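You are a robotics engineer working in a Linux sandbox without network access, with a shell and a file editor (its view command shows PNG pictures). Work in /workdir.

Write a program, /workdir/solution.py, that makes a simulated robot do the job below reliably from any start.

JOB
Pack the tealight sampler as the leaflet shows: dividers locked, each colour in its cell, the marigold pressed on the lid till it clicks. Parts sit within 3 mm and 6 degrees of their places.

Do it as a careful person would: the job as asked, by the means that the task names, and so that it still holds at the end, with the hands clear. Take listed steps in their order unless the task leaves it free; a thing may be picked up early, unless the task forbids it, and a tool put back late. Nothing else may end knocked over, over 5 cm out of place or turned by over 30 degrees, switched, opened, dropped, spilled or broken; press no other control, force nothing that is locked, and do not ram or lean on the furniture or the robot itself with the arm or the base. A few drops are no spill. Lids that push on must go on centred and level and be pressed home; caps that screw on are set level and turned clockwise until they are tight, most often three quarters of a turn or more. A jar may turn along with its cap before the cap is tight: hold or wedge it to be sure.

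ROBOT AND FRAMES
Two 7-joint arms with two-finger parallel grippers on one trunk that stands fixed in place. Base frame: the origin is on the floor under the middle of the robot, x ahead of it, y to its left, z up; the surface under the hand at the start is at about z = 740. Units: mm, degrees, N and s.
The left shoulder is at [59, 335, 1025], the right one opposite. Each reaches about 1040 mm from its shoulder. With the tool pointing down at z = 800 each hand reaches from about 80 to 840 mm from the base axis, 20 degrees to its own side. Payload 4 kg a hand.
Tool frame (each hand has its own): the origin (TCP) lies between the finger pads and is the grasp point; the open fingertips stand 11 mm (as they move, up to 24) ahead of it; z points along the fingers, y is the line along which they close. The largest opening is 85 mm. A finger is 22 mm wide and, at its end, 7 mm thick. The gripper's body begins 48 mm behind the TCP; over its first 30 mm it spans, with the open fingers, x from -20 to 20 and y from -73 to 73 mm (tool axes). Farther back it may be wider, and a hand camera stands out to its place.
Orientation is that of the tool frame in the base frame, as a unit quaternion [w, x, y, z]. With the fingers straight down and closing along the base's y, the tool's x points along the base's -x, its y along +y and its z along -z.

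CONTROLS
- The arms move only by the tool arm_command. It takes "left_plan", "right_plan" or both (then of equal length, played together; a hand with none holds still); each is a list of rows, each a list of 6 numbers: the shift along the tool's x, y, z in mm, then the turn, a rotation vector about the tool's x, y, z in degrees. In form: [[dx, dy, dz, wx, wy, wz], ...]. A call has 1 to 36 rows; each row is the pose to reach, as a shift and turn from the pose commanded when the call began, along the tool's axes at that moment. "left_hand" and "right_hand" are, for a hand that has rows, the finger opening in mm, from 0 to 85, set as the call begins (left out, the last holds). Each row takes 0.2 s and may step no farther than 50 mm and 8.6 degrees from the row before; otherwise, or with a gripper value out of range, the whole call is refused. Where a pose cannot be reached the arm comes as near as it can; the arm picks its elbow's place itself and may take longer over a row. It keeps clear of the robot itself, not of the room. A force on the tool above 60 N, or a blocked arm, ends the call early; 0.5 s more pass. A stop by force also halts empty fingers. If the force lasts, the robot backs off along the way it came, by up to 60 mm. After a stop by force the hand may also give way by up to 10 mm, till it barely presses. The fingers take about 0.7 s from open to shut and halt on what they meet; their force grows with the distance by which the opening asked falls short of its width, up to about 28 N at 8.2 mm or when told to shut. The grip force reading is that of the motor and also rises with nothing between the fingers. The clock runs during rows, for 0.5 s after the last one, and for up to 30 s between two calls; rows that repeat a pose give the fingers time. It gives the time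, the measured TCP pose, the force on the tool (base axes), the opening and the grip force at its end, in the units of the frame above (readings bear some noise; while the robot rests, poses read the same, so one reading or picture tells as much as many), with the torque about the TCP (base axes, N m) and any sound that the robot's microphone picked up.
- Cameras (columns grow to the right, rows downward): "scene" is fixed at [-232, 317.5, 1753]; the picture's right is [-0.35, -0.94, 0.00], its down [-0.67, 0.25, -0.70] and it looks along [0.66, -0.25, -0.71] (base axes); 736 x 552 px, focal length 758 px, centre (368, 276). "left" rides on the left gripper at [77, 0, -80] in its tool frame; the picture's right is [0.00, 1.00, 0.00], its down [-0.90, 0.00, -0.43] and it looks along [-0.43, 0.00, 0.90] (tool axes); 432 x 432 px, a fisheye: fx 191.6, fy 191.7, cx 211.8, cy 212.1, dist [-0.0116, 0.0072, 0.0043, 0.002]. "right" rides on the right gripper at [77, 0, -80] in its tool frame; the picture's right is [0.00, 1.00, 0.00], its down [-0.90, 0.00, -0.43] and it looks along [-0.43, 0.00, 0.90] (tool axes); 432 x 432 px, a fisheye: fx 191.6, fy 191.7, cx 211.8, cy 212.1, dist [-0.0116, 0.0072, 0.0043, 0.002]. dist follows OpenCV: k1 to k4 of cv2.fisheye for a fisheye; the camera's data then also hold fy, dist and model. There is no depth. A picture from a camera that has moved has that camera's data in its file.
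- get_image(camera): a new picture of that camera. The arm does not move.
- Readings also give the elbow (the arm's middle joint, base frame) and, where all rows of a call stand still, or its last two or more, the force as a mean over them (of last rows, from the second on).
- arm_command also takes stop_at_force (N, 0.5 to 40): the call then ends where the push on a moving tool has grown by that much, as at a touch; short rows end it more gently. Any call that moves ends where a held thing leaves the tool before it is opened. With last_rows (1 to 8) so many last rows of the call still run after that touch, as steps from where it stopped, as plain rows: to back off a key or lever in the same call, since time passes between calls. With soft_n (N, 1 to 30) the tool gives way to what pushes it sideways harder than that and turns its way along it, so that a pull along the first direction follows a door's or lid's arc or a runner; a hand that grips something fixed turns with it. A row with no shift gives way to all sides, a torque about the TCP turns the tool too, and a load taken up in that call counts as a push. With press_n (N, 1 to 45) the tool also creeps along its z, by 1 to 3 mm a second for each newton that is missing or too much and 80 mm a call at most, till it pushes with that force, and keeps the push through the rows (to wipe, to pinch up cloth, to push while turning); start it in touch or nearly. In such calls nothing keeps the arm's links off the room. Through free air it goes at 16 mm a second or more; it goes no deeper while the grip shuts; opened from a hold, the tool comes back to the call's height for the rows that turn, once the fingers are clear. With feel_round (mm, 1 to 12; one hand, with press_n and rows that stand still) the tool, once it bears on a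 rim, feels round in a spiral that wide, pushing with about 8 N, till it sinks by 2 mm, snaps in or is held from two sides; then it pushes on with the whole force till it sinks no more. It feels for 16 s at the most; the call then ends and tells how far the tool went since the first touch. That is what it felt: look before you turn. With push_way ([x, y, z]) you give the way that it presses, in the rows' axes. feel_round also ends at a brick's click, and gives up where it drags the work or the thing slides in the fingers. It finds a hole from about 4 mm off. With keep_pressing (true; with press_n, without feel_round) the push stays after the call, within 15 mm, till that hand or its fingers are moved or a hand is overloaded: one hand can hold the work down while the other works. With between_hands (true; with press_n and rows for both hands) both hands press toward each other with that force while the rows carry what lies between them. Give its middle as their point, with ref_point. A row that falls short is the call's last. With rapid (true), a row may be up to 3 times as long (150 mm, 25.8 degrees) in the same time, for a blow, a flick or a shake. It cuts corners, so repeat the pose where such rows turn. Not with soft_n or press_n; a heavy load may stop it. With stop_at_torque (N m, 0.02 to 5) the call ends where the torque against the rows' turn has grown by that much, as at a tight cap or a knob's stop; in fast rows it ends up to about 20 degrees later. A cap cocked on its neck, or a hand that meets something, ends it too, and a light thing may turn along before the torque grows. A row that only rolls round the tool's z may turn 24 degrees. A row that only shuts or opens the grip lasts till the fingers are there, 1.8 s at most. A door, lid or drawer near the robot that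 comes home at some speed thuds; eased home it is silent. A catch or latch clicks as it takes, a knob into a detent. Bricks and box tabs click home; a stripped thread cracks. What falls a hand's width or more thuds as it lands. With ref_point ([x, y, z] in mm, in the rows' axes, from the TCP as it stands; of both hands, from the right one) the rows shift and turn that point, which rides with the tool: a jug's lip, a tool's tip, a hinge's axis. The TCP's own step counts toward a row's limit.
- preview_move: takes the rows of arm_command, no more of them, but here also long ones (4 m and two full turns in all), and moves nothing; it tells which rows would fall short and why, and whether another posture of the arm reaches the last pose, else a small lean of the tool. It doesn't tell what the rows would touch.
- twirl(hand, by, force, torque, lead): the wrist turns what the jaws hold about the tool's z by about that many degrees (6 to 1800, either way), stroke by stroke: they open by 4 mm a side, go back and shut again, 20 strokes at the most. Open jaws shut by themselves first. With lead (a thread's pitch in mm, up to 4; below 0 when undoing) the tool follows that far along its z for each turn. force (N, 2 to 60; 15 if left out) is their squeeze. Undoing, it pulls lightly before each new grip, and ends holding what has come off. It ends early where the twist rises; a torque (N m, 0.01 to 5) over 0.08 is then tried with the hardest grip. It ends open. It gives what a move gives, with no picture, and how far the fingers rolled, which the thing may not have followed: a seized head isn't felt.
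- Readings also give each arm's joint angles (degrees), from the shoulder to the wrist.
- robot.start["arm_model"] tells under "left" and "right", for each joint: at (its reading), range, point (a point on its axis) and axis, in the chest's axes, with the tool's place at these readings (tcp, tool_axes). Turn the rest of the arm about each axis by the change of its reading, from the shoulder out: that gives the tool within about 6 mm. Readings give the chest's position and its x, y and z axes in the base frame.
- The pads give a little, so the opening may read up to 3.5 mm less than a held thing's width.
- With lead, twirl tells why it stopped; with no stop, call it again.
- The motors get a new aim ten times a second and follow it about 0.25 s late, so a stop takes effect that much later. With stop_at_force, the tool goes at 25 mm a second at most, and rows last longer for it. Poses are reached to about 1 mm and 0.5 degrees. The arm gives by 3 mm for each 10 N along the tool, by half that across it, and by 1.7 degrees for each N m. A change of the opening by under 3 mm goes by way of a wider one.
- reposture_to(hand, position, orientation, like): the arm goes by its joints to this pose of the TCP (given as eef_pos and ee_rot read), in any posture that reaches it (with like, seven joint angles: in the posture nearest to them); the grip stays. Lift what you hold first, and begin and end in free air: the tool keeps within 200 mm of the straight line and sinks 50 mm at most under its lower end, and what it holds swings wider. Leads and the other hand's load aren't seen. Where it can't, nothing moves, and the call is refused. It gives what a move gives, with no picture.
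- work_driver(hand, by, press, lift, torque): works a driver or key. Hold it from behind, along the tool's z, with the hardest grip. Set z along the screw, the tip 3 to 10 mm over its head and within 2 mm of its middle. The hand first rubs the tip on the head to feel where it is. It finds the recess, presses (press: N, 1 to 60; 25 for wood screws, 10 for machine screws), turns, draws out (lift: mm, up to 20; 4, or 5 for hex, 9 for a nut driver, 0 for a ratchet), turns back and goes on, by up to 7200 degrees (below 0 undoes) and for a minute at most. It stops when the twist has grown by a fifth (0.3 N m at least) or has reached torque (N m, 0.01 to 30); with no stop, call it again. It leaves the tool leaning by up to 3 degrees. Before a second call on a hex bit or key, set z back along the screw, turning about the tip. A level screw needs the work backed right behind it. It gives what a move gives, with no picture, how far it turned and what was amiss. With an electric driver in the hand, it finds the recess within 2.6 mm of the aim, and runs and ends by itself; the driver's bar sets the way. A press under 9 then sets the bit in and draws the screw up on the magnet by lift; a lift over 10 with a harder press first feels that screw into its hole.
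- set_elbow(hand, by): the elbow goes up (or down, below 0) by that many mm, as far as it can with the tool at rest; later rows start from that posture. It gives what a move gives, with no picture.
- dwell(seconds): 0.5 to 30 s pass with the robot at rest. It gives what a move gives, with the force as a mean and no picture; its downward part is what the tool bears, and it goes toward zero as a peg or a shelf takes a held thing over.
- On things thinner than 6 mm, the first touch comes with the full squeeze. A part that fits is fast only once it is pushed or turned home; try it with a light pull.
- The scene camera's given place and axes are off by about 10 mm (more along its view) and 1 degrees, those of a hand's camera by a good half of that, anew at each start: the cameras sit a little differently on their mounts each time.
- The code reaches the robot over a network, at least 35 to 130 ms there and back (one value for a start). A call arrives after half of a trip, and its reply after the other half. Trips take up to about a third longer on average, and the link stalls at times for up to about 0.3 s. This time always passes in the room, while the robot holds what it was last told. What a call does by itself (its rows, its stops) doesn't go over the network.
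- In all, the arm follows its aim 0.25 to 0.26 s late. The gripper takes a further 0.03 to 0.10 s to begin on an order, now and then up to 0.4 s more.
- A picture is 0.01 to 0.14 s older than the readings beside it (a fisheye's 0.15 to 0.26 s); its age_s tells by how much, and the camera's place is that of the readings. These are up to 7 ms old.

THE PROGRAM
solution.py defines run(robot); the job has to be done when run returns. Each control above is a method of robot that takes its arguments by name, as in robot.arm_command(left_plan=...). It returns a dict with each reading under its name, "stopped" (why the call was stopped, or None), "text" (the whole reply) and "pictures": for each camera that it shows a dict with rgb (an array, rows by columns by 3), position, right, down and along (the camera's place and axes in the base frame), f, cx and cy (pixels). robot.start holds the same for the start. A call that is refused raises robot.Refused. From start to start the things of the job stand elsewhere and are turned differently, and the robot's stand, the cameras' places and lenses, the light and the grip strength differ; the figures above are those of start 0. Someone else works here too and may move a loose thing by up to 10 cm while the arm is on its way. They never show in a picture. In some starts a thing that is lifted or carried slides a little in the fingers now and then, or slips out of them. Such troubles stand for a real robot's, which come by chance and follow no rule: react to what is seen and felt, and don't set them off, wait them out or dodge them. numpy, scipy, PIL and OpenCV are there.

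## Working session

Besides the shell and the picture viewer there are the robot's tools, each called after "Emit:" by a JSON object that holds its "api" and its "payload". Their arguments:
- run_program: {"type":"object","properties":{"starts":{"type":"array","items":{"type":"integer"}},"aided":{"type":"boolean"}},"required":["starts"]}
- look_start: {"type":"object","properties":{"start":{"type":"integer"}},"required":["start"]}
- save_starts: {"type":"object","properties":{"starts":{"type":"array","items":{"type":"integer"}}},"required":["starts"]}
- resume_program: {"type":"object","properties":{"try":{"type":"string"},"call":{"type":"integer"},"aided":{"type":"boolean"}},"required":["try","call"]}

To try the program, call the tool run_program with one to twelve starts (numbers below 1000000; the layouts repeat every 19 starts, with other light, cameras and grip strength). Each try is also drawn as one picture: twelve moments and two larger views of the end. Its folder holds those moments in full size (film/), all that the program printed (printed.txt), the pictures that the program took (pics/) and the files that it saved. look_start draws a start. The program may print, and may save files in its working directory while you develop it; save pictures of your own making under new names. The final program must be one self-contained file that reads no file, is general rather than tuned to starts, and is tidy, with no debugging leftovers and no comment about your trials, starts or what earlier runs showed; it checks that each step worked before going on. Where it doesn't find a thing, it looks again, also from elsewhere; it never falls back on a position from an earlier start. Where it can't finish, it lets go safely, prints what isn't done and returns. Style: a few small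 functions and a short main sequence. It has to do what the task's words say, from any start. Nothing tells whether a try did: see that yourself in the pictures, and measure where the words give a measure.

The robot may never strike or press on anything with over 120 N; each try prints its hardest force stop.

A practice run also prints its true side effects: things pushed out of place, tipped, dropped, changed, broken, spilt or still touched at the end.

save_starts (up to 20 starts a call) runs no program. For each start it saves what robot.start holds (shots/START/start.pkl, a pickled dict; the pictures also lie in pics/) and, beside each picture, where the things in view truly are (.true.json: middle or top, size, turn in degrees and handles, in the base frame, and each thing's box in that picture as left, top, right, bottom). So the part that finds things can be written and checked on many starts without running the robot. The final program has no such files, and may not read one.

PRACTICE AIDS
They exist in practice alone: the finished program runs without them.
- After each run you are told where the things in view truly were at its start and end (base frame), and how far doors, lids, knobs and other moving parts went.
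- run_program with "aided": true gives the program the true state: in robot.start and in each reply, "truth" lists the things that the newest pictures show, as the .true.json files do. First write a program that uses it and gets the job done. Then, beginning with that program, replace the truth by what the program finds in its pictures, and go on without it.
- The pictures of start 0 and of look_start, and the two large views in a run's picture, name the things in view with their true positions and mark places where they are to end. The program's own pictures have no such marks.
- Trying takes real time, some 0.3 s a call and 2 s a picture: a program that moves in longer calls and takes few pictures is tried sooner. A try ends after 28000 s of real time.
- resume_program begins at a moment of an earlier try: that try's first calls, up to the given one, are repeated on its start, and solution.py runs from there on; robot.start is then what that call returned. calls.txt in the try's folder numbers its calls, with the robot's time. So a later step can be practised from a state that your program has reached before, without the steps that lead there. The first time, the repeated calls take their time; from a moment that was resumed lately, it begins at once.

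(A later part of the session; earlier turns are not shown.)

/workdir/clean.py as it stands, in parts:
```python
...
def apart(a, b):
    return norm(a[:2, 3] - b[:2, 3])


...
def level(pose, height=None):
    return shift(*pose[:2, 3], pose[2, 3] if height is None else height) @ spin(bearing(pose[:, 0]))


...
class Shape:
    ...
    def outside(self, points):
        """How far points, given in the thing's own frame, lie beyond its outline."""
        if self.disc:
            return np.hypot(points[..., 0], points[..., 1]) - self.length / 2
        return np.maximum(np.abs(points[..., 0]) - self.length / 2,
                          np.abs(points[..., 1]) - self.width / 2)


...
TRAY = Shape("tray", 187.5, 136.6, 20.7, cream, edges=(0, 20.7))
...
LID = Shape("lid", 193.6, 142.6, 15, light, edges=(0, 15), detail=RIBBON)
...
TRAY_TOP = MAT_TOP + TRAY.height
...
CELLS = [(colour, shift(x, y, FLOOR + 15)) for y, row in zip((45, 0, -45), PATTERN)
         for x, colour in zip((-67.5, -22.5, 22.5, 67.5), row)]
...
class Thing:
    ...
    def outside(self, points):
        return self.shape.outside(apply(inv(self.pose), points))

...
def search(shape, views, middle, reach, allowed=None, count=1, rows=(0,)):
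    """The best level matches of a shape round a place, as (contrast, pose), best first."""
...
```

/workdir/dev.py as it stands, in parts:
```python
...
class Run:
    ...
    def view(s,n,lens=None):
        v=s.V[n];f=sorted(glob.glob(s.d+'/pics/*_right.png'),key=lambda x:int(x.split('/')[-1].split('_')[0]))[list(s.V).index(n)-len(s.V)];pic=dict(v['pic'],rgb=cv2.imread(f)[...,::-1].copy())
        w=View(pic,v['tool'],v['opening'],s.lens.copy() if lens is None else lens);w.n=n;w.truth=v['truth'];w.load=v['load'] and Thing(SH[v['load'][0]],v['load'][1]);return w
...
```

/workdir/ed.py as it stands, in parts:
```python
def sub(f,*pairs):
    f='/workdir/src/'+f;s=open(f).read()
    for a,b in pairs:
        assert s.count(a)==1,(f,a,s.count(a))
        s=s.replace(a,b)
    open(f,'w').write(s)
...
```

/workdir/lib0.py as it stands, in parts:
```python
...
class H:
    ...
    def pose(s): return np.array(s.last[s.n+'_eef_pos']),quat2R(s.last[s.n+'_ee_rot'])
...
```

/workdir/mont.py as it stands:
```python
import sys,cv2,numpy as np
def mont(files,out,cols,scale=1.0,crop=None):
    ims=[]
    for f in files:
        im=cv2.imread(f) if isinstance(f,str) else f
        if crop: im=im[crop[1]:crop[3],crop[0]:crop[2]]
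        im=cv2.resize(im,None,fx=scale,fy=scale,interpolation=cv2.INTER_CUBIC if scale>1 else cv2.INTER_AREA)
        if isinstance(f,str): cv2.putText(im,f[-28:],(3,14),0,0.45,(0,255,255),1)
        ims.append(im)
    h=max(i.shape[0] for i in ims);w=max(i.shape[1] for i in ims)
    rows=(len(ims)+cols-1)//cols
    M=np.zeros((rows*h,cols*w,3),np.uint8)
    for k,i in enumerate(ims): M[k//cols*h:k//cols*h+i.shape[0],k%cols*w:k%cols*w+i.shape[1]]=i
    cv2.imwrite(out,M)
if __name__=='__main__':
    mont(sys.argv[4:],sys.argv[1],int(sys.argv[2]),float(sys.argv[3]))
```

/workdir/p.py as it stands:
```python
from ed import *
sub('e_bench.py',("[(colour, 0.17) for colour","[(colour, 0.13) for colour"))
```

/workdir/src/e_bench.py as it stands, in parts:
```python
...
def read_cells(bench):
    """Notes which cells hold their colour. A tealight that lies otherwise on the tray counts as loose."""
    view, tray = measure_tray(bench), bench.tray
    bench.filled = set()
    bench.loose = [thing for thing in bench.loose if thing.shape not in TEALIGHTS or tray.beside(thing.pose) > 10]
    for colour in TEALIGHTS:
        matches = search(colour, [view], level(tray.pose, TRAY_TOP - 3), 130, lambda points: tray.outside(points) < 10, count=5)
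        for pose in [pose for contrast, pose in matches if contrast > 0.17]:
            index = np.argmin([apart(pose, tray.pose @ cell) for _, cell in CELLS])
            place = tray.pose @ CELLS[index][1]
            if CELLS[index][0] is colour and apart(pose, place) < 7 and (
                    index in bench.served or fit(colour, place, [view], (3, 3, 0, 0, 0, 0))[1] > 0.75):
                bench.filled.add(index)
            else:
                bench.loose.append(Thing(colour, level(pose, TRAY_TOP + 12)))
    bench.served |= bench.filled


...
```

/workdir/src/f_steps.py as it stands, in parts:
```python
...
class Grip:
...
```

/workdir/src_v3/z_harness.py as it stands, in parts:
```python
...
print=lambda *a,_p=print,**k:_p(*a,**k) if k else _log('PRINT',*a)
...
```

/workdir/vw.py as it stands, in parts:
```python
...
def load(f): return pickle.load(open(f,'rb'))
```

```bash
cd /workdir && cat src/f_steps.py; cat src/z_harness.py; cat x11.py
```

```text
# ---------------------------------------------------------------- picking and placing

@dataclass(frozen=True)
class Grip:
    width: float  # between the pads when they hold
    opening: float  # to come down with
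    depth: float  # of the fingertips under the thing's top face
    release: float  # opening to let go with
    play: tuple = None  # how the thing may sit off in the fingers
    along: float = 0  # from the thing's middle, to keep off a notch


GRIPS = {**dict.fromkeys((LONG, SHORT, WALL), Grip(2, 15, 9, 12, (2, 0.5, 0, 0, 0, 0.3))),
         LYING[LONG]: Grip(15, 28, 2, 30, along=22.5),
         LYING[SHORT]: Grip(15, 28, 2, 30),
         **dict.fromkeys(TEALIGHTS, Grip(38, 50, 9, 46, (3, 0.5, 0, 0, 0, 0))),
         TUMBLED: Grip(38, 52, 0, 48),
         LID: Grip(18, 44, -3, 36, (4, 1, 2, 1, 3, 1.5)),
         MARIGOLD: Grip(41, 56, 4.5, 52)}
HANDOVER = shift(480, -100, 920) @ spin(-70)  # where the left hand holds a divider's end


def turns(shape):
    """The turns about its upright axis that leave a thing's outline as it is."""
    return spin(np.arange(0, 360, 10 if shape.disc else 180))


def hold_of(shape, lean):
    """The tool's pose in the frame of a thing that it grips with that lean."""
    grip, aside = GRIPS[shape], np.clip(0.4 * lean, -9, 9)
    depth = grip.depth - (11 - abs(aside)) * np.sin(np.radians(abs(lean)))
    return shift(grip.along, 0, -depth) @ pointing_down(0, lean) @ shift(aside, 0, -fingertip(grip.width))


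def easiest_release(bench, shape, goal, hold):
    """Cost and pose of the tool that best brings a thing, held so, to its goal."""
    tools = goal @ turns(shape) @ hold
    bow = [Thing(BOW, bench.lid.pose @ shift(z=BOW.height))] if shape is MARIGOLD else []
    costs = bench.effort(tools, GRIPS[shape].release, bow)
    return costs.min(), tools[costs.argmin()]


def home_for(bench, goal):
    """The tool's pose that has the load at its goal."""
    load = bench.hand.load
    cost, tool = easiest_release(bench, load.shape, goal, inv(load.pose))
    if cost >= OUT_OF_REACH:
        raise Trouble(f"the place for the {load.shape.name} is out of reach")
    return tool


def plan_grasp(bench, thing, goal, others=(), misfit=lambda tools: 0):
    """The hold on a thing that suits both pick and goal, and the skew with which to come at it."""
    shape, options = thing.shape, []
    ignored = (thing, bench.tray, *bench.racks) if shape in (WALL, LONG, SHORT, *LYING.values()) else (thing,)
    obstacles = [other for other in (*bench.obstacles(*ignored), bench.mat, *others) if other.beside(thing.pose) > 0]
    for lean in range(-40, 65, 5):
        holds = turns(shape) @ hold_of(shape, lean)
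        later = 0 if goal is None else min(easiest_release(bench, shape, goal, holds[0])[0], OUT_OF_REACH / 2)
        for skew in range(-40, 45, 5) if shape is LID else (0,):
            tools = thing.pose @ spin(skew) @ holds
            costs = bench.effort(tools, GRIPS[shape].opening, obstacles) + (tools[:, 2, 1] / 0.2) ** 2 + misfit(tools)
            options.append((costs.min() + later + (lean / 30) ** 2 + (skew / 8) ** 2, holds[costs.argmin()], spin(skew)))
    cost, hold, skew = min(options, key=lambda option: option[0])
    if cost >= OUT_OF_REACH:
        raise Trouble(f"the {shape.name} is out of reach")
    return hold, skew


def nearest(bench, shape, place):
    things = [thing for thing in (*bench.loose, bench.lid) if thing.shape is shape]
    if not things:
        raise Trouble(f"no {shape.name} is in sight")
    return min(things, key=lambda thing: apart(thing.pose, place))


def inspect(bench, thing, goal):
    """Looks at a thing from close above. Gives it, or the one of its kind that now lies nearest."""
    for _ in range(3):
        hold, skew = plan_grasp(bench, thing, goal)
        expected = thing.pose
        view = bench.look_from(vantage(expected, expected @ skew @ hold, 210 if thing.shape is LID else 150))
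        if thing.shape is LID:
            find_lid(bench, [view], expected, 120)
        find_discs(bench, [view], expected, 125)
        thing = nearest(bench, thing.shape, expected)
        if apart(thing.pose, expected) < 25:
            return thing, view
    raise Trouble(f"the {thing.shape.name} could not be pinned down")


def grasp(bench, thing, goal, view=None, **wishes):
    """Closes the fingers on a thing. With a view of it, takes a second look from just above it."""
    hand, shape, grip = bench.hand, thing.shape, GRIPS[thing.shape]
    above = shift(z=24 if shape is LID else grip.depth + 10)
    hold, skew = plan_grasp(bench, thing, goal, **wishes)
    bench.travel(thing.pose @ above @ skew @ hold, grip.opening)
    if view:
        measure(bench, thing, [view, hand.look()])
        hold, skew = plan_grasp(bench, thing, goal, **wishes)
    tool = thing.pose @ skew @ hold
    bench.adjust(thing.pose @ above @ skew @ hold)
    bench.failed_grasps.append(tool)
    if hand.touch(tool, 3 if shape in LYING.values() else 0, force=3) > 2.5:
        raise Trouble(f"the fingers met something on their way to the {shape.name}")
    hand.set_fingers(0)
    if not 0.6 * grip.width < hand.opening < grip.width + (7 if shape is LID else 3.5):
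        raise Trouble(f"the {shape.name} was not gripped well")
    bench.failed_grasps.clear()
    hand.load = Thing(shape, frame((inv(hand.pose) @ tool)[:3, 3] * (1, 0, 1)) @ inv(hold))
    if thing in bench.loose:
        bench.loose.remove(thing)


def lift(bench):
    bench.hand.follow([shift(z=18) @ bench.hand.aim], step=6)


def pick(bench, shape, goal):
    """Takes up the nearest thing of that shape. Gives the pose in which it lay."""
    thing, view = inspect(bench, nearest(bench, shape, goal), goal)
    if shape.disc:
        thing.pose = fit(shape, thing.pose, [view], (5, 5, 0, 0, 0, 0))[0]
    else:
        measure(bench, thing, [view])
    grasp(bench, thing, goal, None if shape in RACKS else view)
    lift(bench)
    return thing.pose


def let_go(bench):
    hand = bench.hand
    opening = GRIPS[hand.load.shape].release if hand.load else hand.opening + 10
    hand.load = None
    hand.set_fingers(min(opening, 85))
    hand.follow([bench.cleared(hand.aim)], step=10)


def set_down(bench):
    """Puts the load on a free part of the mat."""
    hand, shape = bench.hand, bench.hand.load.shape
    spots = level_grid(bench.mat.pose @ shift(z=shape.height), 400, 40).reshape(-1, 3)
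    goals = np.concatenate([frame(spots[bench.mat.outside(spots) < 0], (0, 0, yaw)) for yaw in range(0, 360, 20)])
    others = bench.obstacles(bench.lid if shape is LID else None)
    room = np.min([-bench.mat.outside(apply(goals, shape.outline()[0])).max(-1)]
                  + [thing.outside(goals[:, :3, 3]) for thing in others]
                  + [shape.outside(apply(inv(goals), thing.corners())).min(-1) for thing in others], axis=0)
    homes = goals @ inv(hand.load.pose)
    best = np.argmin(bench.effort(homes, GRIPS[shape].release, others) + ((30 - room).clip(0) / 10) ** 4
                     + norm(homes[:, :3, 3] - hand.pose[:3, 3], axis=1) / 500 + strain(goals @ hold_of(shape, 10)).clip(0, 3))
    bench.travel(shift(z=15) @ homes[best])
    hand.touch(homes[best], 8, force=3)
    let_go(bench)
    if shape is LID:
        bench.lid.pose = goals[best]
    elif shape.disc:
        bench.loose.append(Thing(shape, goals[best]))
    else:
        hand.lost = Thing(shape, goals[best])


def pick_squarely(bench, shape, goal):
    """Picks a thing. One that could only be had awkwardly is first set down within easy reach."""
    lay, hand = pick(bench, shape, goal), bench.hand
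    hold = inv(hand.load.pose)
    if (-hold[2, 2] < np.cos(np.radians(32)) or (shape is MARIGOLD and tilt(lay) > 6)
            or easiest_release(bench, shape, goal, hold)[0] > 20):
        set_down(bench)
        pick(bench, shape, goal)


def turn_up(bench, thing, middle):
    """Grips a tumbled tealight across its round side and sets it down tipped as far towards wick up as the wrist allows."""
    def tipping(tools):
        axis = middle[:3, 2] @ tools[..., :3, :3]
        needed = np.degrees(np.arctan2(axis[..., 0], -axis[..., 2]))
        lean = np.clip(needed, -35, 55)
        return lean, ((needed - lean) / 25) ** 2 + (axis[..., 1] / 0.1) ** 2

    hand, ground = bench.hand, TRAY_TOP + 0.5 if bench.tray.beside(middle) < 12 else TABLE_TOP
    bench.loose.remove(thing)
    grasp(bench, Thing(TUMBLED, level(middle, max(middle[2, 3] - 4, ground))), None, misfit=lambda tools: tipping(tools)[1])
    hold = pointing_down(0, tipping(hand.pose)[0])
    hand.load = Thing(thing.shape, frame((inv(hand.pose) @ middle)[:3, 3] * (1, 0, 1)) @ inv(hold) @ shift(z=-3))
    lift(bench)
    set_down(bench)


def take_tealight(bench, colour, goal):
    """Takes up the nearest tealight of a colour, after turning it wick up if it has tumbled."""
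    for _ in range(5):
        thing, view = inspect(bench, nearest(bench, colour, goal), goal)
        thing.pose, quality = fit(colour, thing.pose, [view], (5, 5, 0, 0, 0, 0))
        on_tray = bench.tray.beside(thing.pose) < 17
        if on_tray or quality < 0.55 or not shows_wick(colour, thing.pose, view):
            middle = measure_tumbled(bench, thing)
            if on_tray or tilt(middle) > 32:
                turn_up(bench, thing, middle)
                continue
            thing.pose = middle @ shift(z=colour.height / 2)
        grasp(bench, thing, goal, view)
        return lift(bench)
    raise Trouble(f"the {colour.name} does not come to lie wick up")


def stand_up(bench, shape, goal):
    """Has the left hand turn a divider that is held flat upright, and takes it back by its top edge."""
    hand, helper = bench.hand, bench.helper
    parked, hold = helper.pose, inv(hand.load.pose)
    flats = HANDOVER @ shift(shape.length / 2 + 4, 0, 1) @ turns(shape)
    tools = flats @ hold
    way = np.argmin(strain(tools) + 10 * tools[:, :3, 2] @ HANDOVER[:3, 0])
    quarter = roll((90, -90)[way])
    left_hand = Thing(replace(MAT, length=400), HANDOVER @ shift(-230, 0, 50))
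    bench.travel(frame(120 * HANDOVER[:3, 0]) @ tools[way])
    try:
        helper.reposture(HANDOVER @ inv(quarter) @ pitch(90))
        helper.set_fingers(36)
        hand.settle(tools[way])
        helper.set_fingers(0)
        if not 1 < helper.opening < 4:
            raise Trouble(f"the left hand did not get the {shape.name}")
        hand.lost = Thing(shape, flats[way])
        let_go(bench)
        hand.settle(shift(z=50) @ hand.aim)
        helper.settle(HANDOVER @ pitch(90))
        grasp(bench, Thing(shape, HANDOVER @ quarter @ inv(HANDOVER) @ flats[way] @ inv(TOPPLED)), goal, others=[left_hand])
        hand.lost = None
    finally:
        helper.set_fingers(36)
        helper.follow([helper.aim @ shift(z=-40)], step=10)
        hand.follow([frame(120 * HANDOVER[:3, 0]) @ hand.aim], step=20)
        helper.reposture(parked)


def hover(bench, base, place, height):
    """Holds the load over a place in the frame of the tray or the lid. Gives the tool's pose for it."""
    hand = bench.hand
    bench.travel(shift(z=height) @ home_for(bench, base.pose @ place))
    view = hand.look()
    if hand.load.shape is LID:
        measure_load(hand, view)
    elif not still_there(base, view):
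        (measure_box if base is bench.lid else measure_tray)(bench)
    home = home_for(bench, base.pose @ place)
    bench.adjust(shift(z=height) @ home)
    return home


def sway(hand, home, force, reach, beats=28, periods=(6, 2.5, 3.7), until=2):
    """Presses down while swaying lengthwise and across, so that a part finds its way in. Gives the height left."""
    beat = np.arange(beats)[:, None]
    waves = np.interp(beat / (beats - 1), (0, 0.14, 0.84, 1), (0, 1, 1, 0)) * np.sin(np.pi * beat / periods)
    spot = shift(*home[:3, 3]) @ spin(bearing(home[:, 1]) + 90)
    path = spot @ frame(waves * (*reach, 0), waves * (0, 0, 1)) @ inv(spot) @ home
    for _ in range(3):
        hand.press(force, shift(z=hand.aim[2, 3] - home[2, 3]) @ path)
        if hand.pose[2, 3] - home[2, 3] < until:
            break
    return hand.pose[2, 3] - home[2, 3]


def seat_divider(bench, slot):
    """Feels mostly lengthwise for the way past the rim, then across for the slot. Gives the height left."""
    hand = bench.hand
    home = hover(bench, bench.tray, slot, 24)
    left = sway(hand, home, 2.5, (3.2, 1.3), beats=28 if hand.load.shape is LONG else 13, until=13)
    return left if left < 2 else sway(hand, home, 2.5, (0, 3), beats=17, periods=(6, 8, 2.7))


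def square_up(bench):
    """Presses a held divider on its rack's bars, between two rows, so that it sits level in the fingers."""
    hand, shape = bench.hand, bench.hand.load.shape
    rack, rows = RACKS[shape]
    bars = next(thing for thing in bench.racks if thing.shape is rack)
    home = home_for(bench, bars.pose @ shift(0, np.mean(rows[:2]), shape.height))
    bench.travel(shift(z=14) @ home)
    hand.touch(home, 8, force=12)
    lift(bench)
    left = hand.touch(home, 8, force=3)
    if abs(left) < 7:
        hand.load.pose = inv(hand.pose) @ shift(z=-left) @ hand.pose @ hand.load.pose


def see_dividers(bench, dividers):
    """Checks that each of these dividers runs along its slot."""
    view = measure_tray(bench)
    for shape, slot in dividers:
        pose, quality = fit(shape, bench.tray.pose @ slot, [view], (2, 2, 0, 0, 0, 1), (4, 3, 2))
        if quality < 0.5 or abs((inv(bench.tray.pose @ slot) @ pose)[1, 3]) > 2.5:
            raise Trouble(f"a {shape.name} is not in its slot")


def feel_divider(bench, shape, slot):
    """Pushes on a divider's middle with a fingertip, and checks that it is all the way down."""
    tools = np.array([bench.tray.pose @ slot @ turn @ shift(z=GRIPS[shape].depth) @ hold_of(shape, lean)
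                      for turn in turns(shape) for lean in range(-20, 45, 5)])
    tool = tools[np.argmin(bench.effort(tools, 0, []) + 4 * (1 + tools[:, 2, 2]))]
    bench.travel(shift(z=20) @ tool, 0)
    if not -3.5 < bench.hand.touch(tool, 6, force=4) < 2:
        raise Trouble(f"the {shape.name} is not down in its slot")


# ---------------------------------------------------------------- the steps of the leaflet

def slot_strain(trays):
    """How hard the arm finds the worst slot of a tray in each of these poses."""
    leans = np.arange(-10, 35, 5)
    return np.max([np.min([strain(trays @ slot @ turn @ hold_of(shape, lean)) + (lean / 30) ** 2
                           for turn in turns(shape) for lean in leans], axis=0)
                   for shape, slots in SLOTS.items() for slot in slots], axis=0)


def draw_tray_near(bench):
    """Slides the tray a little nearer by its wall if a slot is hard to reach."""
    hand, tray = bench.hand, bench.tray
    if slot_strain(tray.pose) < 1.5:
        return
    measure_tray(bench)
    moves = np.array([(x, y, yaw) for x in range(-40, 41, 8) for y in range(-40, 41, 8) for yaw in range(-20, 21, 5)
                      if np.hypot(x, y) <= 40])
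    poses = tray.pose @ frame(moves * (1, 1, 0), moves * (0, 0, 1))
    rim = apply(poses, TRAY.outline()[0])
    room = np.min([-bench.mat.outside(rim) + 40] + [thing.outside(rim) for thing in bench.obstacles(tray)], axis=(0, 2))
    goal = poses[np.argmin(slot_strain(poses) + norm(moves / (80, 80, 40), axis=1) + ((12 - room).clip(0) / 3) ** 2)]
    side = min(SIDES[:2], key=lambda side: apart(tray.pose @ side, frame(SHOULDER)))
    grasp(bench, Thing(WALL, tray.pose @ side), goal @ side)
    with suppress(Trouble):
        hand.settle(goal @ side @ inv(hand.load.pose), step=4)
    let_go(bench)
    tray.pose = goal
    measure_tray(bench)


def take_divider(bench, shape, goal):
    """Takes a divider by its top edge: one that has fallen if there is one, else the next from its rack."""
    hand = bench.hand
    if not hand.lost:
        try:
            return pick(bench, shape, goal)
        except Trouble:
            hand.lost = hand.lost or nearest(bench, shape, goal)
            if hand.lost in bench.loose:
                bench.loose.remove(hand.lost)
            raise
    thing = hand.lost = find_fallen(bench, shape, hand.lost.pose)
    grasp(bench, thing, goal if thing.shape is shape else None)
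    hand.lost = None
    lift(bench)
    if thing.shape is not shape:
        stand_up(bench, shape, goal)


def lock_divider(bench, shape, slot):
    hand = bench.hand
    if not hand.load:
        take_divider(bench, shape, bench.tray.pose @ slot)
    if seat_divider(bench, slot) > 4.5:
        square_up(bench)
        raise Trouble(f"the {shape.name} does not go into its slot")
    let_go(bench)
    hand.lost = Thing(shape, bench.tray.pose @ slot)
    see_dividers(bench, [*bench.locked, (shape, slot)])
    feel_divider(bench, shape, slot)
    bench.locked.append((shape, slot))


def fill_cell(bench, index):
    hand, (colour, cell) = bench.hand, CELLS[index]
    if index not in bench.filled:
        release = shift(*cell[:2, 3], GRIPS[colour].depth + 1)
        if not hand.load:
            take_tealight(bench, colour, bench.tray.pose @ release)
        home = hover(bench, bench.tray, release, 14)
        if hand.touch(home, force=3) > 1.5 and sway(hand, home, 2, (3.5, 3)) > 1:
            raise Trouble(f"the {colour.name} does not go into its cell")
        let_go(bench)
        bench.served.add(index)
        read_cells(bench)
    if index not in bench.filled:
        raise Trouble(f"a cell does not hold its {colour.name}")


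def measure_box(bench):
    """Measures the lid where it sits on the tray, and checks that it is home."""
    lid, height = bench.lid, TRAY_TOP + LID_PLACE[2, 3]
    lid.pose = level(lid.pose, height)
    measure(bench, lid, [bench.look_at(lid.pose, 190, heading) for heading in (-40, 40)])
    if tilt(lid.pose) > 2 or abs(lid.pose[2, 3] - height) > 2.5:
        raise Trouble("the lid is not home")
    lid.pose = level(lid.pose, height)
    bench.tray.pose = lid.pose @ inv(LID_PLACE)
    bench.closed = True


def close_lid(bench):
    hand = bench.hand
    if len(bench.filled) < len(CELLS):
        raise Trouble("the cells are not filled as the leaflet shows")
    if not hand.load:
        pick_squarely(bench, LID, bench.tray.pose @ LID_PLACE)
    home = hover(bench, bench.tray, LID_PLACE, 22)
    if sway(hand, home, 2.5, (3.2, 2.5)) > 11 or abs(sway(hand, home, 15, (1, 1), beats=12)) > 4:
        raise Trouble("the lid does not go on")
    let_go(bench)
    bench.lid.pose = bench.tray.pose @ LID_PLACE
    measure_box(bench)


def press_marigold(bench):
    hand = bench.hand
    place = shift(*find_stud(bench)[:2], MARIGOLD.height)
    pick_squarely(bench, MARIGOLD, bench.lid.pose @ place)
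    if hand.touch(hover(bench, bench.lid, place, 14), 2, force=3) > 5:
        raise Trouble("the marigold does not come down on its stud")
    if not hand.heard:
        hand.press(15, [hand.aim] * 6)
    if not hand.heard:
        hand.press(20, [hand.aim] * 6, feel_round=4)
    if not hand.heard:
        raise Trouble("the marigold did not click")
    let_go(bench)
    bench.look_at(bench.lid.pose, 190)


def regroup(bench):
    """After a step has failed: gets clear, and finds out anew what lies where."""
    hand = bench.hand
    if not hand.load:
        let_go(bench)
    elif hand.load.shape not in (*RACKS, *TEALIGHTS) or not measure_load(hand, measure_tray(bench)):
        set_down(bench)
    if hand.load or not bench.racks:
        return
    views = bench.overview()
    find_lid(bench, views, bench.mat.pose, 600)
    if bench.closed:
        measure_box(bench)
    elif bench.lid.beside(bench.tray.pose) > 0:
        read_cells(bench)
    find_discs(bench, views, bench.mat.pose, 680)


def persist(step, bench, *arguments):
    """Does a step, and does it anew from a fresh look if it fails."""
    for attempt in range(6):
        try:
            if attempt:
                regroup(bench)
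            step(bench, *arguments)
            bench.hand.lost = None
            return
        except (Trouble, bench.robot.Refused) as trouble:
            print(f"Trouble: {trouble}")
    raise Trouble(step.__name__)


def give_up(bench):
    """Lays down what is held, or at least opens the fingers close above the bench."""
    try:
        if bench.hand.load:
            set_down(bench)
        let_go(bench)
    except (Trouble, bench.robot.Refused) as trouble:
        print(f"Trouble: {trouble}")
        bench.hand.load = None
        bench.hand.set_fingers(85)


def run(robot):
    bench = Bench(robot)
    try:
        park(bench.helper)
        find_mat(bench)
        bench.hand.straighten()
        persist(survey, bench)
        persist(draw_tray_near, bench)
        for shape, slots in SLOTS.items():
            for slot in slots:
                persist(lock_divider, bench, shape, slot)
        for index in sorted(range(len(CELLS)), key=lambda index: TEALIGHTS.index(CELLS[index][0])):
            persist(fill_cell, bench, index)
        persist(close_lid, bench)
        persist(press_marigold, bench)
        print("Done.")
    except Trouble as trouble:
        print(f"Not done: {trouble}, and the steps after it")
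        give_up(bench)


# ======== development harness
import pickle as _pk, time as _tm, traceback as _tb
np.set_printoptions(precision=1,suppress=True,linewidth=220)
_LOG=open('log.txt','w');_S={'n':0,'truth':None,'clock':0,'views':{},'fits':[],'bench':None,'calls':[],'q':None}
_print=print;_QUIET=False
def _log(*a): _print('%4d %4.0f'%(_S['n'],_S['clock']),*a,file=_LOG,flush=True)
def _xyy(T): return np.r_[T[:3,3],bearing(T[:,0]),tilt(T)]
class _Proxy:
    def __init__(s,r): s._r=r;s.start=r.start;s.Refused=r.Refused
    def __getattr__(s,name):
        f=getattr(s._r,name)
        def call(**kw):
            _S['n']+=1
            t0=_tm.time();r=f(**kw);_S['t_'+name[:3]]=_S.get('t_'+name[:3],0)+_tm.time()-t0;_S['clock']=r.get('clock',_S['clock'])
            _S['calls'].append((_S['n'],name,{k:(v[-1] if k.endswith('plan') else v) for k,v in kw.items()},{k:v for k,v in r.items() if k not in('pictures','truth')}))
            if r.get('truth'): _S['truth']=r['truth']
            if 'right_joint angles' in r:_S['q']=np.array(r['right_joint angles'])
            if r.get('heard'): _log('   HEARD',r['heard'],r.get('the right tool went since the first touch',''))
            if r.get('stopped') and 'as much as was asked' not in r['stopped']: _log('   STOP',r['stopped'][:150])
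            if 'right_force' in r and norm(r['right_force'])>8: _log('   FORCE',r['right_force'])
            return r
        return call
def _near(shape,T):
    L=[t for t in _S['truth'] or [] if shape.name.replace('fallen ','') in t['name']]
    if not L: return None
    c=(T@shift(z=-shape.height/2))[:3,3];t=min(L,key=lambda t:norm(t['centre']-c))
    return 'vs true %s yaw %.1f tilt %s'%(c-t['centre'],0 if shape.disc else (bearing(T[:,0])-t['yaw']+90)%180-90,t.get('tilt'))
_fit=fit
def fit(shape,pose,views,slack,*a,**k):
    lens=views[0].lens.copy()
    T,q=_fit(shape,pose,views,slack,*a,**k)
    import sys;who=sys._getframe(1).f_code.co_name
    _S['fits'].append(dict(who=who,shape=shape.name,pose=pose,views=[getattr(v,'n',0) for v in views],slack=slack,a=a,k=k,out=T,q=q,lens=lens))
    if not _QUIET: _log('  fit',who,shape.name[:5],'q%.2f'%q,_xyy(T).round().astype(int),'d',as_row(inv(pose)@T)[np.array(slack)>0],_near(shape,T) or '',np.round(views[0].lens,2).tolist() if k.get('calibrate') else '')
    return T,q
_search=search
def search(shape,views,middle,reach,*a,**k):
    m=_search(shape,views,middle,reach,*a,**k)
    if reach>200 or not shape.disc:_log('  search',shape.name,' '.join('%.2f(%.0f,%.0f)'%(c,*T[:2,3]) for c,T in m))
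    return m
def _wrap(cls,name,after):
    f=getattr(cls,name)
    def g(s,*a,**k):
        r=f(s,*a,**k);after(s,r,*a,**k);return r
    setattr(cls,name,g)
def _looked(h,v):
    v.n=_S['n'];_S['views'][v.n]=dict(pic={k:x for k,x in v.picture.items() if k!='rgb'},tool=v.tool,opening=v.opening,truth=_S['truth'],load=h.load and (h.load.shape.name,h.load.pose))
_wrap(Hand,'look',_looked)
_wrap(Hand,'touch',lambda h,r,pose,beyond=0,force=4:_log('  touch',force,'left %.1f'%r,'stopped' if h.stopped else '','err',as_row(inv(pose)@h.pose),'gap',h.opening,'q',_S['q'].round().astype(int)[2:]))
_plan=plan_grasp
def plan_grasp(bench,thing,goal,**k):
    r=_plan(bench,thing,goal,**k);T=thing.pose@r[1]@r[0]
    _log('  plan lean %.0f skew %.0f'%(np.degrees(np.arcsin(T[2,0])),bearing(r[1][:,0])),'span %.0f'%norm(wrist(T)),'effort %.1f'%bench.effort(T[None],GRIPS[thing.shape].opening,bench.obstacles(thing,*bench.racks))[0]);return r
_sway=sway
def sway(hand,home,force,*a,**k):
    r=_sway(hand,home,force,*a,**k);_log('  sway',force,'left %.1f'%r,'err',as_row(inv(home)@hand.pose),'gap',hand.opening);return r
_persist=persist
def persist(step,bench,*a):
    _log('STEP',step.__name__,*[getattr(x,'name',x) for x in a[:1]]);_persist(step,bench,*a)
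_pick=pick
def pick(bench,shape,place):
    _log('PICK',shape.name);return _pick(bench,shape,place)
_ti=Trouble.__init__
def _tinit(s,*a): _ti(s,*a);_log('TROUBLE',*a,_S['q'].round().astype(int))
Trouble.__init__=_tinit
_wrap(Bench,'__init__',lambda b,r,*a:_S.update(bench=b))
_run=run
print=lambda *a,_p=print,**k:_p(*a,**k) if k else _log('PRINT',*a)
def run(robot):
    try: _run(_Proxy(robot))
    except Exception: _log('CRASH',_tb.format_exc()[-900:])
    finally: _log('NOTE cpu %.0f'%_tm.process_time(),{k:round(v) for k,v in _S.items() if k[:2]=='t_'});_pk.dump(dict(calls=_S['calls'],views=_S['views'],fits=_S['fits'],lens=_S['bench'].hand.lens),open('dev.pkl','wb'))
_ff=find_fallen
def find_fallen(bench,shape,near):
    global _QUIET
    _QUIET=True
    try: t=_ff(bench,shape,near)
    finally: _QUIET=False
    S=t.pose if t.shape is shape else t.pose@inv(TOPPLED)
    _log('NOTE found',t.shape.name,_xyy(t.pose).round(),_near(shape,S));return t
_mt=measure_tumbled
def measure_tumbled(bench,thing):
    M=_mt(bench,thing);_log('NOTE tumbled',thing.shape.name,M[:3,3].round(),'tilt %.0f way %.0f'%(tilt(M),bearing(M[:,2])),_near(thing.shape,M@shift(z=7.5)));return M
_fb=fit_blots
def fit_blots(shape,near,views,others):
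    M,q=_fb(shape,near,views,others);_S['fits'].append(dict(who='blots',shape=shape.name,pose=near,views=[v.n for v in views],out=M,q=q,others=[o.pose for o in others]));_log('  blots q %.2f'%q);return M,q
_tt=take_tealight
def take_tealight(bench,shape,place):
    _log('PICK',shape.name);return _tt(bench,shape,place)
_sd=seat_divider;_once=set()
def seat_divider(bench,slot):
    if slot.tobytes() not in _once:
        _once.add(slot.tobytes());e=((0,3.5),(0,-3.5),(2,3),(-2,-3))[rng.integers(4)];_log('NOTE offset',e);slot=slot@shift(*e)
    return _sd(bench,slot)
_sq=square_up
def square_up(bench):
    h=bench.hand;L=h.load.pose;h.look();_log('NOTE before',_near(h.load.shape,h.pose@L));_sq(bench);h.look();_log('NOTE after',as_row(inv(L)@h.load.pose)[:3],_near(h.load.shape,h.pose@h.load.pose))
_hover=hover;_done=set()
def hover(bench,base,place,height):
    hand=bench.hand;key=place.tobytes()
    if key not in _done and hand.load.shape in RACKS:
        _done.add(key)
        if rng.random()<0.35:
            a=bench.cleared(hand.aim);b=shift(z=27)@home_for(bench,base.pose@place)
            f=rng.choice([0.3,0.5,0.5,0.7]);f+=rng.normal()*0.03;r=rng.choice([0,-25,25])
            row=as_row(inv(a)@b);at=lambda f:bench.cleared(a@frame(row[:3]*f,row[3:]*f)@roll(r))
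            bench.travel(at(f));load=hand.load;hand.load=None
            hand.follow([at(f+0.15),at(f+0.15)],step=20,opening=14)
            hand.lost=Thing(load.shape,hand.pose@load.pose)
            raise Trouble('injected drop f %.2f r %d'%(f,r))
    return _hover(bench,base,place,height)
def _run(robot):
    global rng
    bench = Bench(robot)
    rng=np.random.default_rng(int(abs(robot.start['right_eef_pos'][0]*1000+robot.start['right_eef_pos'][2]*10)))
    try:
        park(bench.helper);find_mat(bench);bench.hand.straighten()
        persist(survey, bench);persist(draw_tray_near, bench)
        for shape, slots in SLOTS.items():
            for slot in slots: persist(lock_divider, bench, shape, slot)
        print("Done.")
    except Trouble as trouble:
        print(f"Not done: {trouble}");give_up(bench)
```

```bash
cd /workdir && cat sm.sh; ls -d */ | head -30; ls tries | tail -30; grep -h "sway 2.5" tries/0{28,33,34,35}_*/log.txt 2>/dev/null | awk '{print $NF}' | sort -n | uniq -c | head -30
```

```text
#!/bin/bash
for d in /workdir/runs/$1*; do echo "== $d $(tail -1 $d/calls.txt)"; grep -aE "CRASH|Done|TROUBLE|SKIP|TRUTH|STOP|HEARD|NOTE" $d/log.txt | cut -c1-${2:-170} | uniq -f2 | head -${3:-14}; grep -a -v Trouble $d/printed.txt | tail -4 | cut -c1-200; done
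__pycache__/
pics/
runs/
shots/
src/
src_v1/
src_v2/
src_v3/
start0/
v/ls: cannot access 'tries': No such file or directory
```

```bash
cd /workdir && cat dev.py | head -60; python3 - <<'E'
import glob,pickle,collections,numpy as np
vals=[]
for d in sorted(glob.glob('runs/02[5-9]_*')+glob.glob('runs/03*')):
    try: D=pickle.load(open(d+'/dev.pkl','rb'))
    except Exception as e: continue
    for n,name,kw,r in D['calls']:
        if name=='arm_command' and kw.get('right_hand')==0.0 and 0.5<r['right_finger_gap']<8:
            vals.append((r['right_finger_gap'],d,n))
print(sorted(collections.Counter(round(v[0],1) for v in vals).items()))
print([v for v in vals if v[0]>2.6])
E
```

```text
import glob,pickle,json,time,sys,os
for f in sorted(glob.glob('/workdir/src/[a-g]_*.py')): exec(compile(open(f).read(),f,'exec'))
np.set_printoptions(precision=2,suppress=True,linewidth=200)
from mont import mont
def toolpose(r):
    T=np.eye(4);T[:3,3]=r['right_eef_pos'];T[:3,:3]=Rotation.from_quat(r['right_ee_rot'],scalar_first=True).as_matrix();return T
def startview(s):
    st=pickle.load(open(f'shots/{s}/start.pkl','rb'));return View(st['pictures']['right'],toolpose(st),85,np.zeros(7))
def truth(s):
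    T={}
    for f in glob.glob(f'shots/{s}/pics/*.true.json'):
        d=json.load(open(f))
        for t in (d if isinstance(d,list) else d.get('things',d)): T[(t['name'],tuple(t['centre']))]=t
    return list(T.values())
def pklview(f,gap,lens):
    pic,(p,R),tr=pickle.load(open(f,'rb'));T=np.eye(4);T[:3,3]=p;T[:3,:3]=R;return View(pic,T,gap,lens)
def draw(im,view,shape,pose,col=(0,0,255),k=1):
    P,N=shape.outline();u=view.project(apply(pose,P))
    for p in u: cv2.circle(im,(int((p[0]+.5)*k),int((p[1]+.5)*k)),1,col,-1)
def bgr(view,k=1):
    return cv2.resize(view.picture['rgb'][...,::-1].copy(),None,fx=k,fy=k,interpolation=cv2.INTER_CUBIC)
def xyy(T): return np.r_[T[:3,3],bearing(T[:,0]),tilt(T)]
SH={x.name:x for x in (MAT,TRAY,LID,RIBBON,LONG,SHORT,ROSE,LAVENDER,MINT,MARIGOLD,WALL,*LYING.values())}
class Run:
    def __init__(s,d):
        s.d=sorted(glob.glob(f"/workdir/runs/{d}*"))[0];s.D=pickle.load(open(s.d+'/dev.pkl','rb'));s.lens=s.D['lens'].copy();s.fits=s.D['fits'];s.V=s.D['views']
    def view(s,n,lens=None):
        v=s.V[n];f=sorted(glob.glob(s.d+'/pics/*_right.png'),key=lambda x:int(x.split('/')[-1].split('_')[0]))[list(s.V).index(n)-len(s.V)];pic=dict(v['pic'],rgb=cv2.imread(f)[...,::-1].copy())
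        w=View(pic,v['tool'],v['opening'],s.lens.copy() if lens is None else lens);w.n=n;w.truth=v['truth'];w.load=v['load'] and Thing(SH[v['load'][0]],v['load'][1]);return w
def crop(view,P,k=3,pad=25,size=None):
    u=view.project(P);lo=np.clip(u.min(0)-pad,0,431).astype(int);hi=np.clip(u.max(0)+pad,1,432).astype(int)
    if size: c=(lo+hi)//2;lo=np.clip(c-np.array(size)//2,0,432-np.array(size));hi=lo+size
    return lo,hi
def showfit(view,shape,pose,k=3,size=None,label=''):
    im=bgr(view,k)
    for part in filter(None,(shape,shape.detail)):
        P,U,A,ok=view.edges(part,pose,view.lens,2)
        for p,o in zip(view.project(apply(pose,P)),ok): cv2.circle(im,(int((p[0]+.5)*k),int((p[1]+.5)*k)),1,(0,0,255) if o else (255,0,0),-1)
    lo,hi=crop(view,apply(pose,shape.outline()[0]),size=size);im=im[lo[1]*k:hi[1]*k,lo[0]*k:hi[0]*k].copy()
    cv2.putText(im,f'{view.n} {label}',(3,14),0,.5,(0,255,255),1);return im
class FakeRobot:
    def __init__(s,n): s.start=pickle.load(open(f'/workdir/shots/{n}/start.pkl','rb'))
def state(R,n):
    b=Bench(FakeRobot(n));b.hand.lens[:]=R.lens
    b.mat=Thing(MAT,facing_away([f for f in R.fits if f['who']=='survey'][-1]['out']));f=[f for f in R.fits if f['who']=='survey'][-1]
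    views=[R.view(k) for k in f['views']]
    b.leaflet=Thing(replace(LEAFLET,length=900),level(b.mat.pose@shift(y=200),TABLE_TOP))
    find_leaflet(b,views);find_lid(b,views,b.mat.pose,600);find_tray(b,views,b.mat.pose,400);find_dividers(b,views);find_discs(b,views,b.mat.pose,680)
    return b
[(1.6, 1), (1.7, 18), (1.8, 38), (1.9, 89), (2.0, 86), (2.1, 87), (2.2, 35), (2.3, 18), (2.4, 3), (4.3, 1), (6.8, 2), (7.0, 2), (7.5, 2), (7.8, 4)]
[(7.5, 'runs/034_start38', 117), (7.5, 'runs/034_start38', 119), (7.8, 'runs/034_start38', 205), (7.8, 'runs/034_start38', 207), (7.8, 'runs/034_start41', 205), (7.8, 'runs/034_start41', 207), (7.0, 'runs/034_start56', 233), (7.0, 'runs/034_start56', 235), (6.8, 'runs/034_start56', 326), (6.8, 'runs/034_start56', 328), (4.3, 'runs/035_start40', 129)]
```

```bash
cd /workdir && cat > t40.py <<'E'
from dev import *
import sys
lo=[];hi=[]
for d in sorted(glob.glob('runs/02[5-8]_*')+glob.glob('runs/03[0-2]_*')):
    try:R=Run(d[5:])
    except Exception as e: continue
    F=[f for f in R.fits if f['who']=='measure_tray' and f['q']>0.7]
    F=[f for f in F if R.V[f['views'][0]]['load'] is None]
    if len(F)<8: continue
    t=[];fa=[]
    for f in F[-12::3]+F[-1:]:
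        v=R.view(f['views'][0]);tray=Thing(TRAY,f['out'])
        for c in TEALIGHTS:
            for con,p in search(c,[v],level(tray.pose,TRAY_TOP-3),130,lambda P:tray.outside(P)<10,count=5):
                i=np.argmin([apart(p,tray.pose@cell) for _,cell in CELLS])
                good=CELLS[i][0] is c and apart(p,tray.pose@CELLS[i][1])<7 and con>0.1
                (t if good else fa).append((round(float(con),2),c.name[:3]))
    print(d[5:],sorted(t)[:2],sorted(fa)[-2:],flush=True)
E
timeout 500 python3 t40.py
```

```text
027_start19 [] [(0.0, 'ros'), (0.0, 'ros')]
027_start20 [] [(0.0, 'ros'), (0.0, 'ros')]
027_start23 [] [(0.0, 'ros'), (0.0, 'ros')]
027_start26 [] [(0.0, 'ros'), (0.0, 'ros')]
027_start29 [] [(0.0, 'ros'), (0.0, 'ros')]
027_start32 [] [(0.02, 'ros'), (0.02, 'ros')]
028_start38 [(0.37, 'ros'), (0.37, 'ros')] [(0.01, 'ros'), (0.01, 'ros')]
028_start41 [(0.36, 'ros'), (0.38, 'ros')] [(0.01, 'ros'), (0.01, 'ros')]
028_start43 [(0.31, 'ros'), (0.34, 'ros')] [(0.05, 'min'), (0.05, 'min')]
028_start44 [(0.31, 'ros'), (0.31, 'ros')] [(0.03, 'lav'), (0.03, 'lav')]
028_start45 [(0.37, 'ros'), (0.37, 'ros')] [(0.01, 'ros'), (0.01, 'ros')]
028_start46 [(0.37, 'ros'), (0.38, 'ros')] [(0.01, 'ros'), (0.01, 'ros')]
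028_start47 [(0.39, 'ros'), (0.39, 'ros')] [(0.01, 'ros'), (0.01, 'ros')]
028_start48 [(0.39, 'min'), (0.4, 'min')] [(0.01, 'ros'), (0.01, 'ros')]
028_start49 [(0.4, 'min'), (0.41, 'min')] [(0.01, 'ros'), (0.01, 'ros')]
028_start50 [(0.16, 'ros'), (0.19, 'ros')] [(0.04, 'lav'), (0.05, 'lav')]
028_start54 [(0.33, 'ros'), (0.34, 'ros')] [(0.02, 'lav'), (0.02, 'ros')]
028_start55 [(0.36, 'lav'), (0.36, 'lav')] [(0.01, 'ros'), (0.01, 'ros')]
030_start39 [(0.26, 'ros'), (0.28, 'ros')] [(0.04, 'lav'), (0.23, 'min')]
030_start40 [(0.35, 'ros'), (0.36, 'ros')] [(0.44, 'lav'), (0.44, 'lav')]
030_start42 [(0.19, 'ros'), (0.19, 'ros')] [(0.4, 'lav'), (0.4, 'lav')]
030_start51 [(0.1, 'ros'), (0.36, 'ros')] [(0.46, 'ros'), (0.47, 'min')]
030_start52 [(0.34, 'ros'), (0.34, 'ros')] [(0.37, 'ros'), (0.37, 'ros')]
030_start53 [(0.28, 'ros'), (0.29, 'ros')] [(0.02, 'lav'), (0.02, 'lav')]
030_start56 [(0.19, 'ros'), (0.25, 'lav')] [(0.38, 'lav'), (0.38, 'lav')]
030_start57 [(0.41, 'lav'), (0.41, 'lav')] [(0.01, 'ros'), (0.36, 'lav')]
032_start41 [] [(0.0, 'ros'), (0.0, 'ros')]
032_start52 [] [(0.01, 'lav'), (0.01, 'ros')]
```

```bash
cd /workdir && grep -ah "search" runs/028_start50/log.txt | head -12 | cut -c1-200; grep -ah "search rose\|search mint\|search lav\|search mari" runs/028_*/log.txt runs/03[0-5]*/log.txt | python3 -c "
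import sys,re,collections
C=collections.defaultdict(list)
for l in sys.stdin:
    n=l.split('search')[1].split()[0];C[n]+=[float(x) for x in re.findall(r'(-?\d\.\d\d)\(',l)]
import numpy as np
for n,v in C.items(): print(n,np.histogram(v,[-2,.02,.04,.06,.08,.1,.13,.16,.2,.25,.3,1])[0])
"
```

```text
   1    6   search mat 0.27(462,-413)
  10   29   search leaflet's foot 0.22(707,-395)
  10   29   search ribbon 0.26(470,-790)
  10   29   search tray 0.26(513,-356)
  13   38   search tray 0.23(512,-354)
  26   65   search short divider 0.22(368,-616)
  26   65   search long divider 0.14(355,-400)
  26   65   search rose tealight 0.41(636,-141) 0.34(283,-209) 0.27(568,-39) 0.27(483,-32) 0.04(555,-790) 0.04(300,-376)
  26   65   search lavender tealight 0.47(283,-379) 0.45(300,-53) 0.42(429,-243) 0.41(398,-2) 0.01(483,-32) 0.01(568,-39)
  26   65   search mint tealight 0.42(368,-70) 0.39(344,-172) 0.38(538,-199) 0.37(602,-501) 0.00(531,36) 0.00(538,90)
  26   65   search marigold 0.17(414,-510) 0.00(318,-469) 0.00(349,-469) 0.00(434,-765) 0.00(417,-792) 0.00(529,-751)
  46  105   search ribbon 0.25(471,-791)
rose [  8 621 279  15  10   2   1   0   3  60 435]
lavender [591  99  36   7   3   0   0   0   0   1 697]
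mint [525  20   3   2   2   0   1   2   0   0 879]
marigold [1194    1    0    0    0   39   47  148    5    0    0]
```

```bash
cd /workdir && python3 - <<'E'
from ed import *
sub('e_bench.py',("if contrast > 0.17]","if contrast > 0.12]"))
sub('f_steps.py',
("    along: float = 0  # from the thing's middle, to keep off a notch\n","    along: float = 0  # from the thing's middle, to keep off a notch\n    excess: float = 3.5  # by which a good hold may read wider\n"),
("Grip(2, 15, 9, 12, (2, 0.5, 0, 0, 0, 0.3))","Grip(2, 15, 9, 12, (2, 0.5, 0, 0, 0, 0.3), excess=1.2)"),
("(4, 1, 2, 1, 3, 1.5))","(4, 1, 2, 1, 3, 1.5), excess=7)"),
("grip.width + (7 if shape is LID else 3.5)","grip.width + grip.excess"))
E
./build.sh
```

```text
1459 clean.py
```

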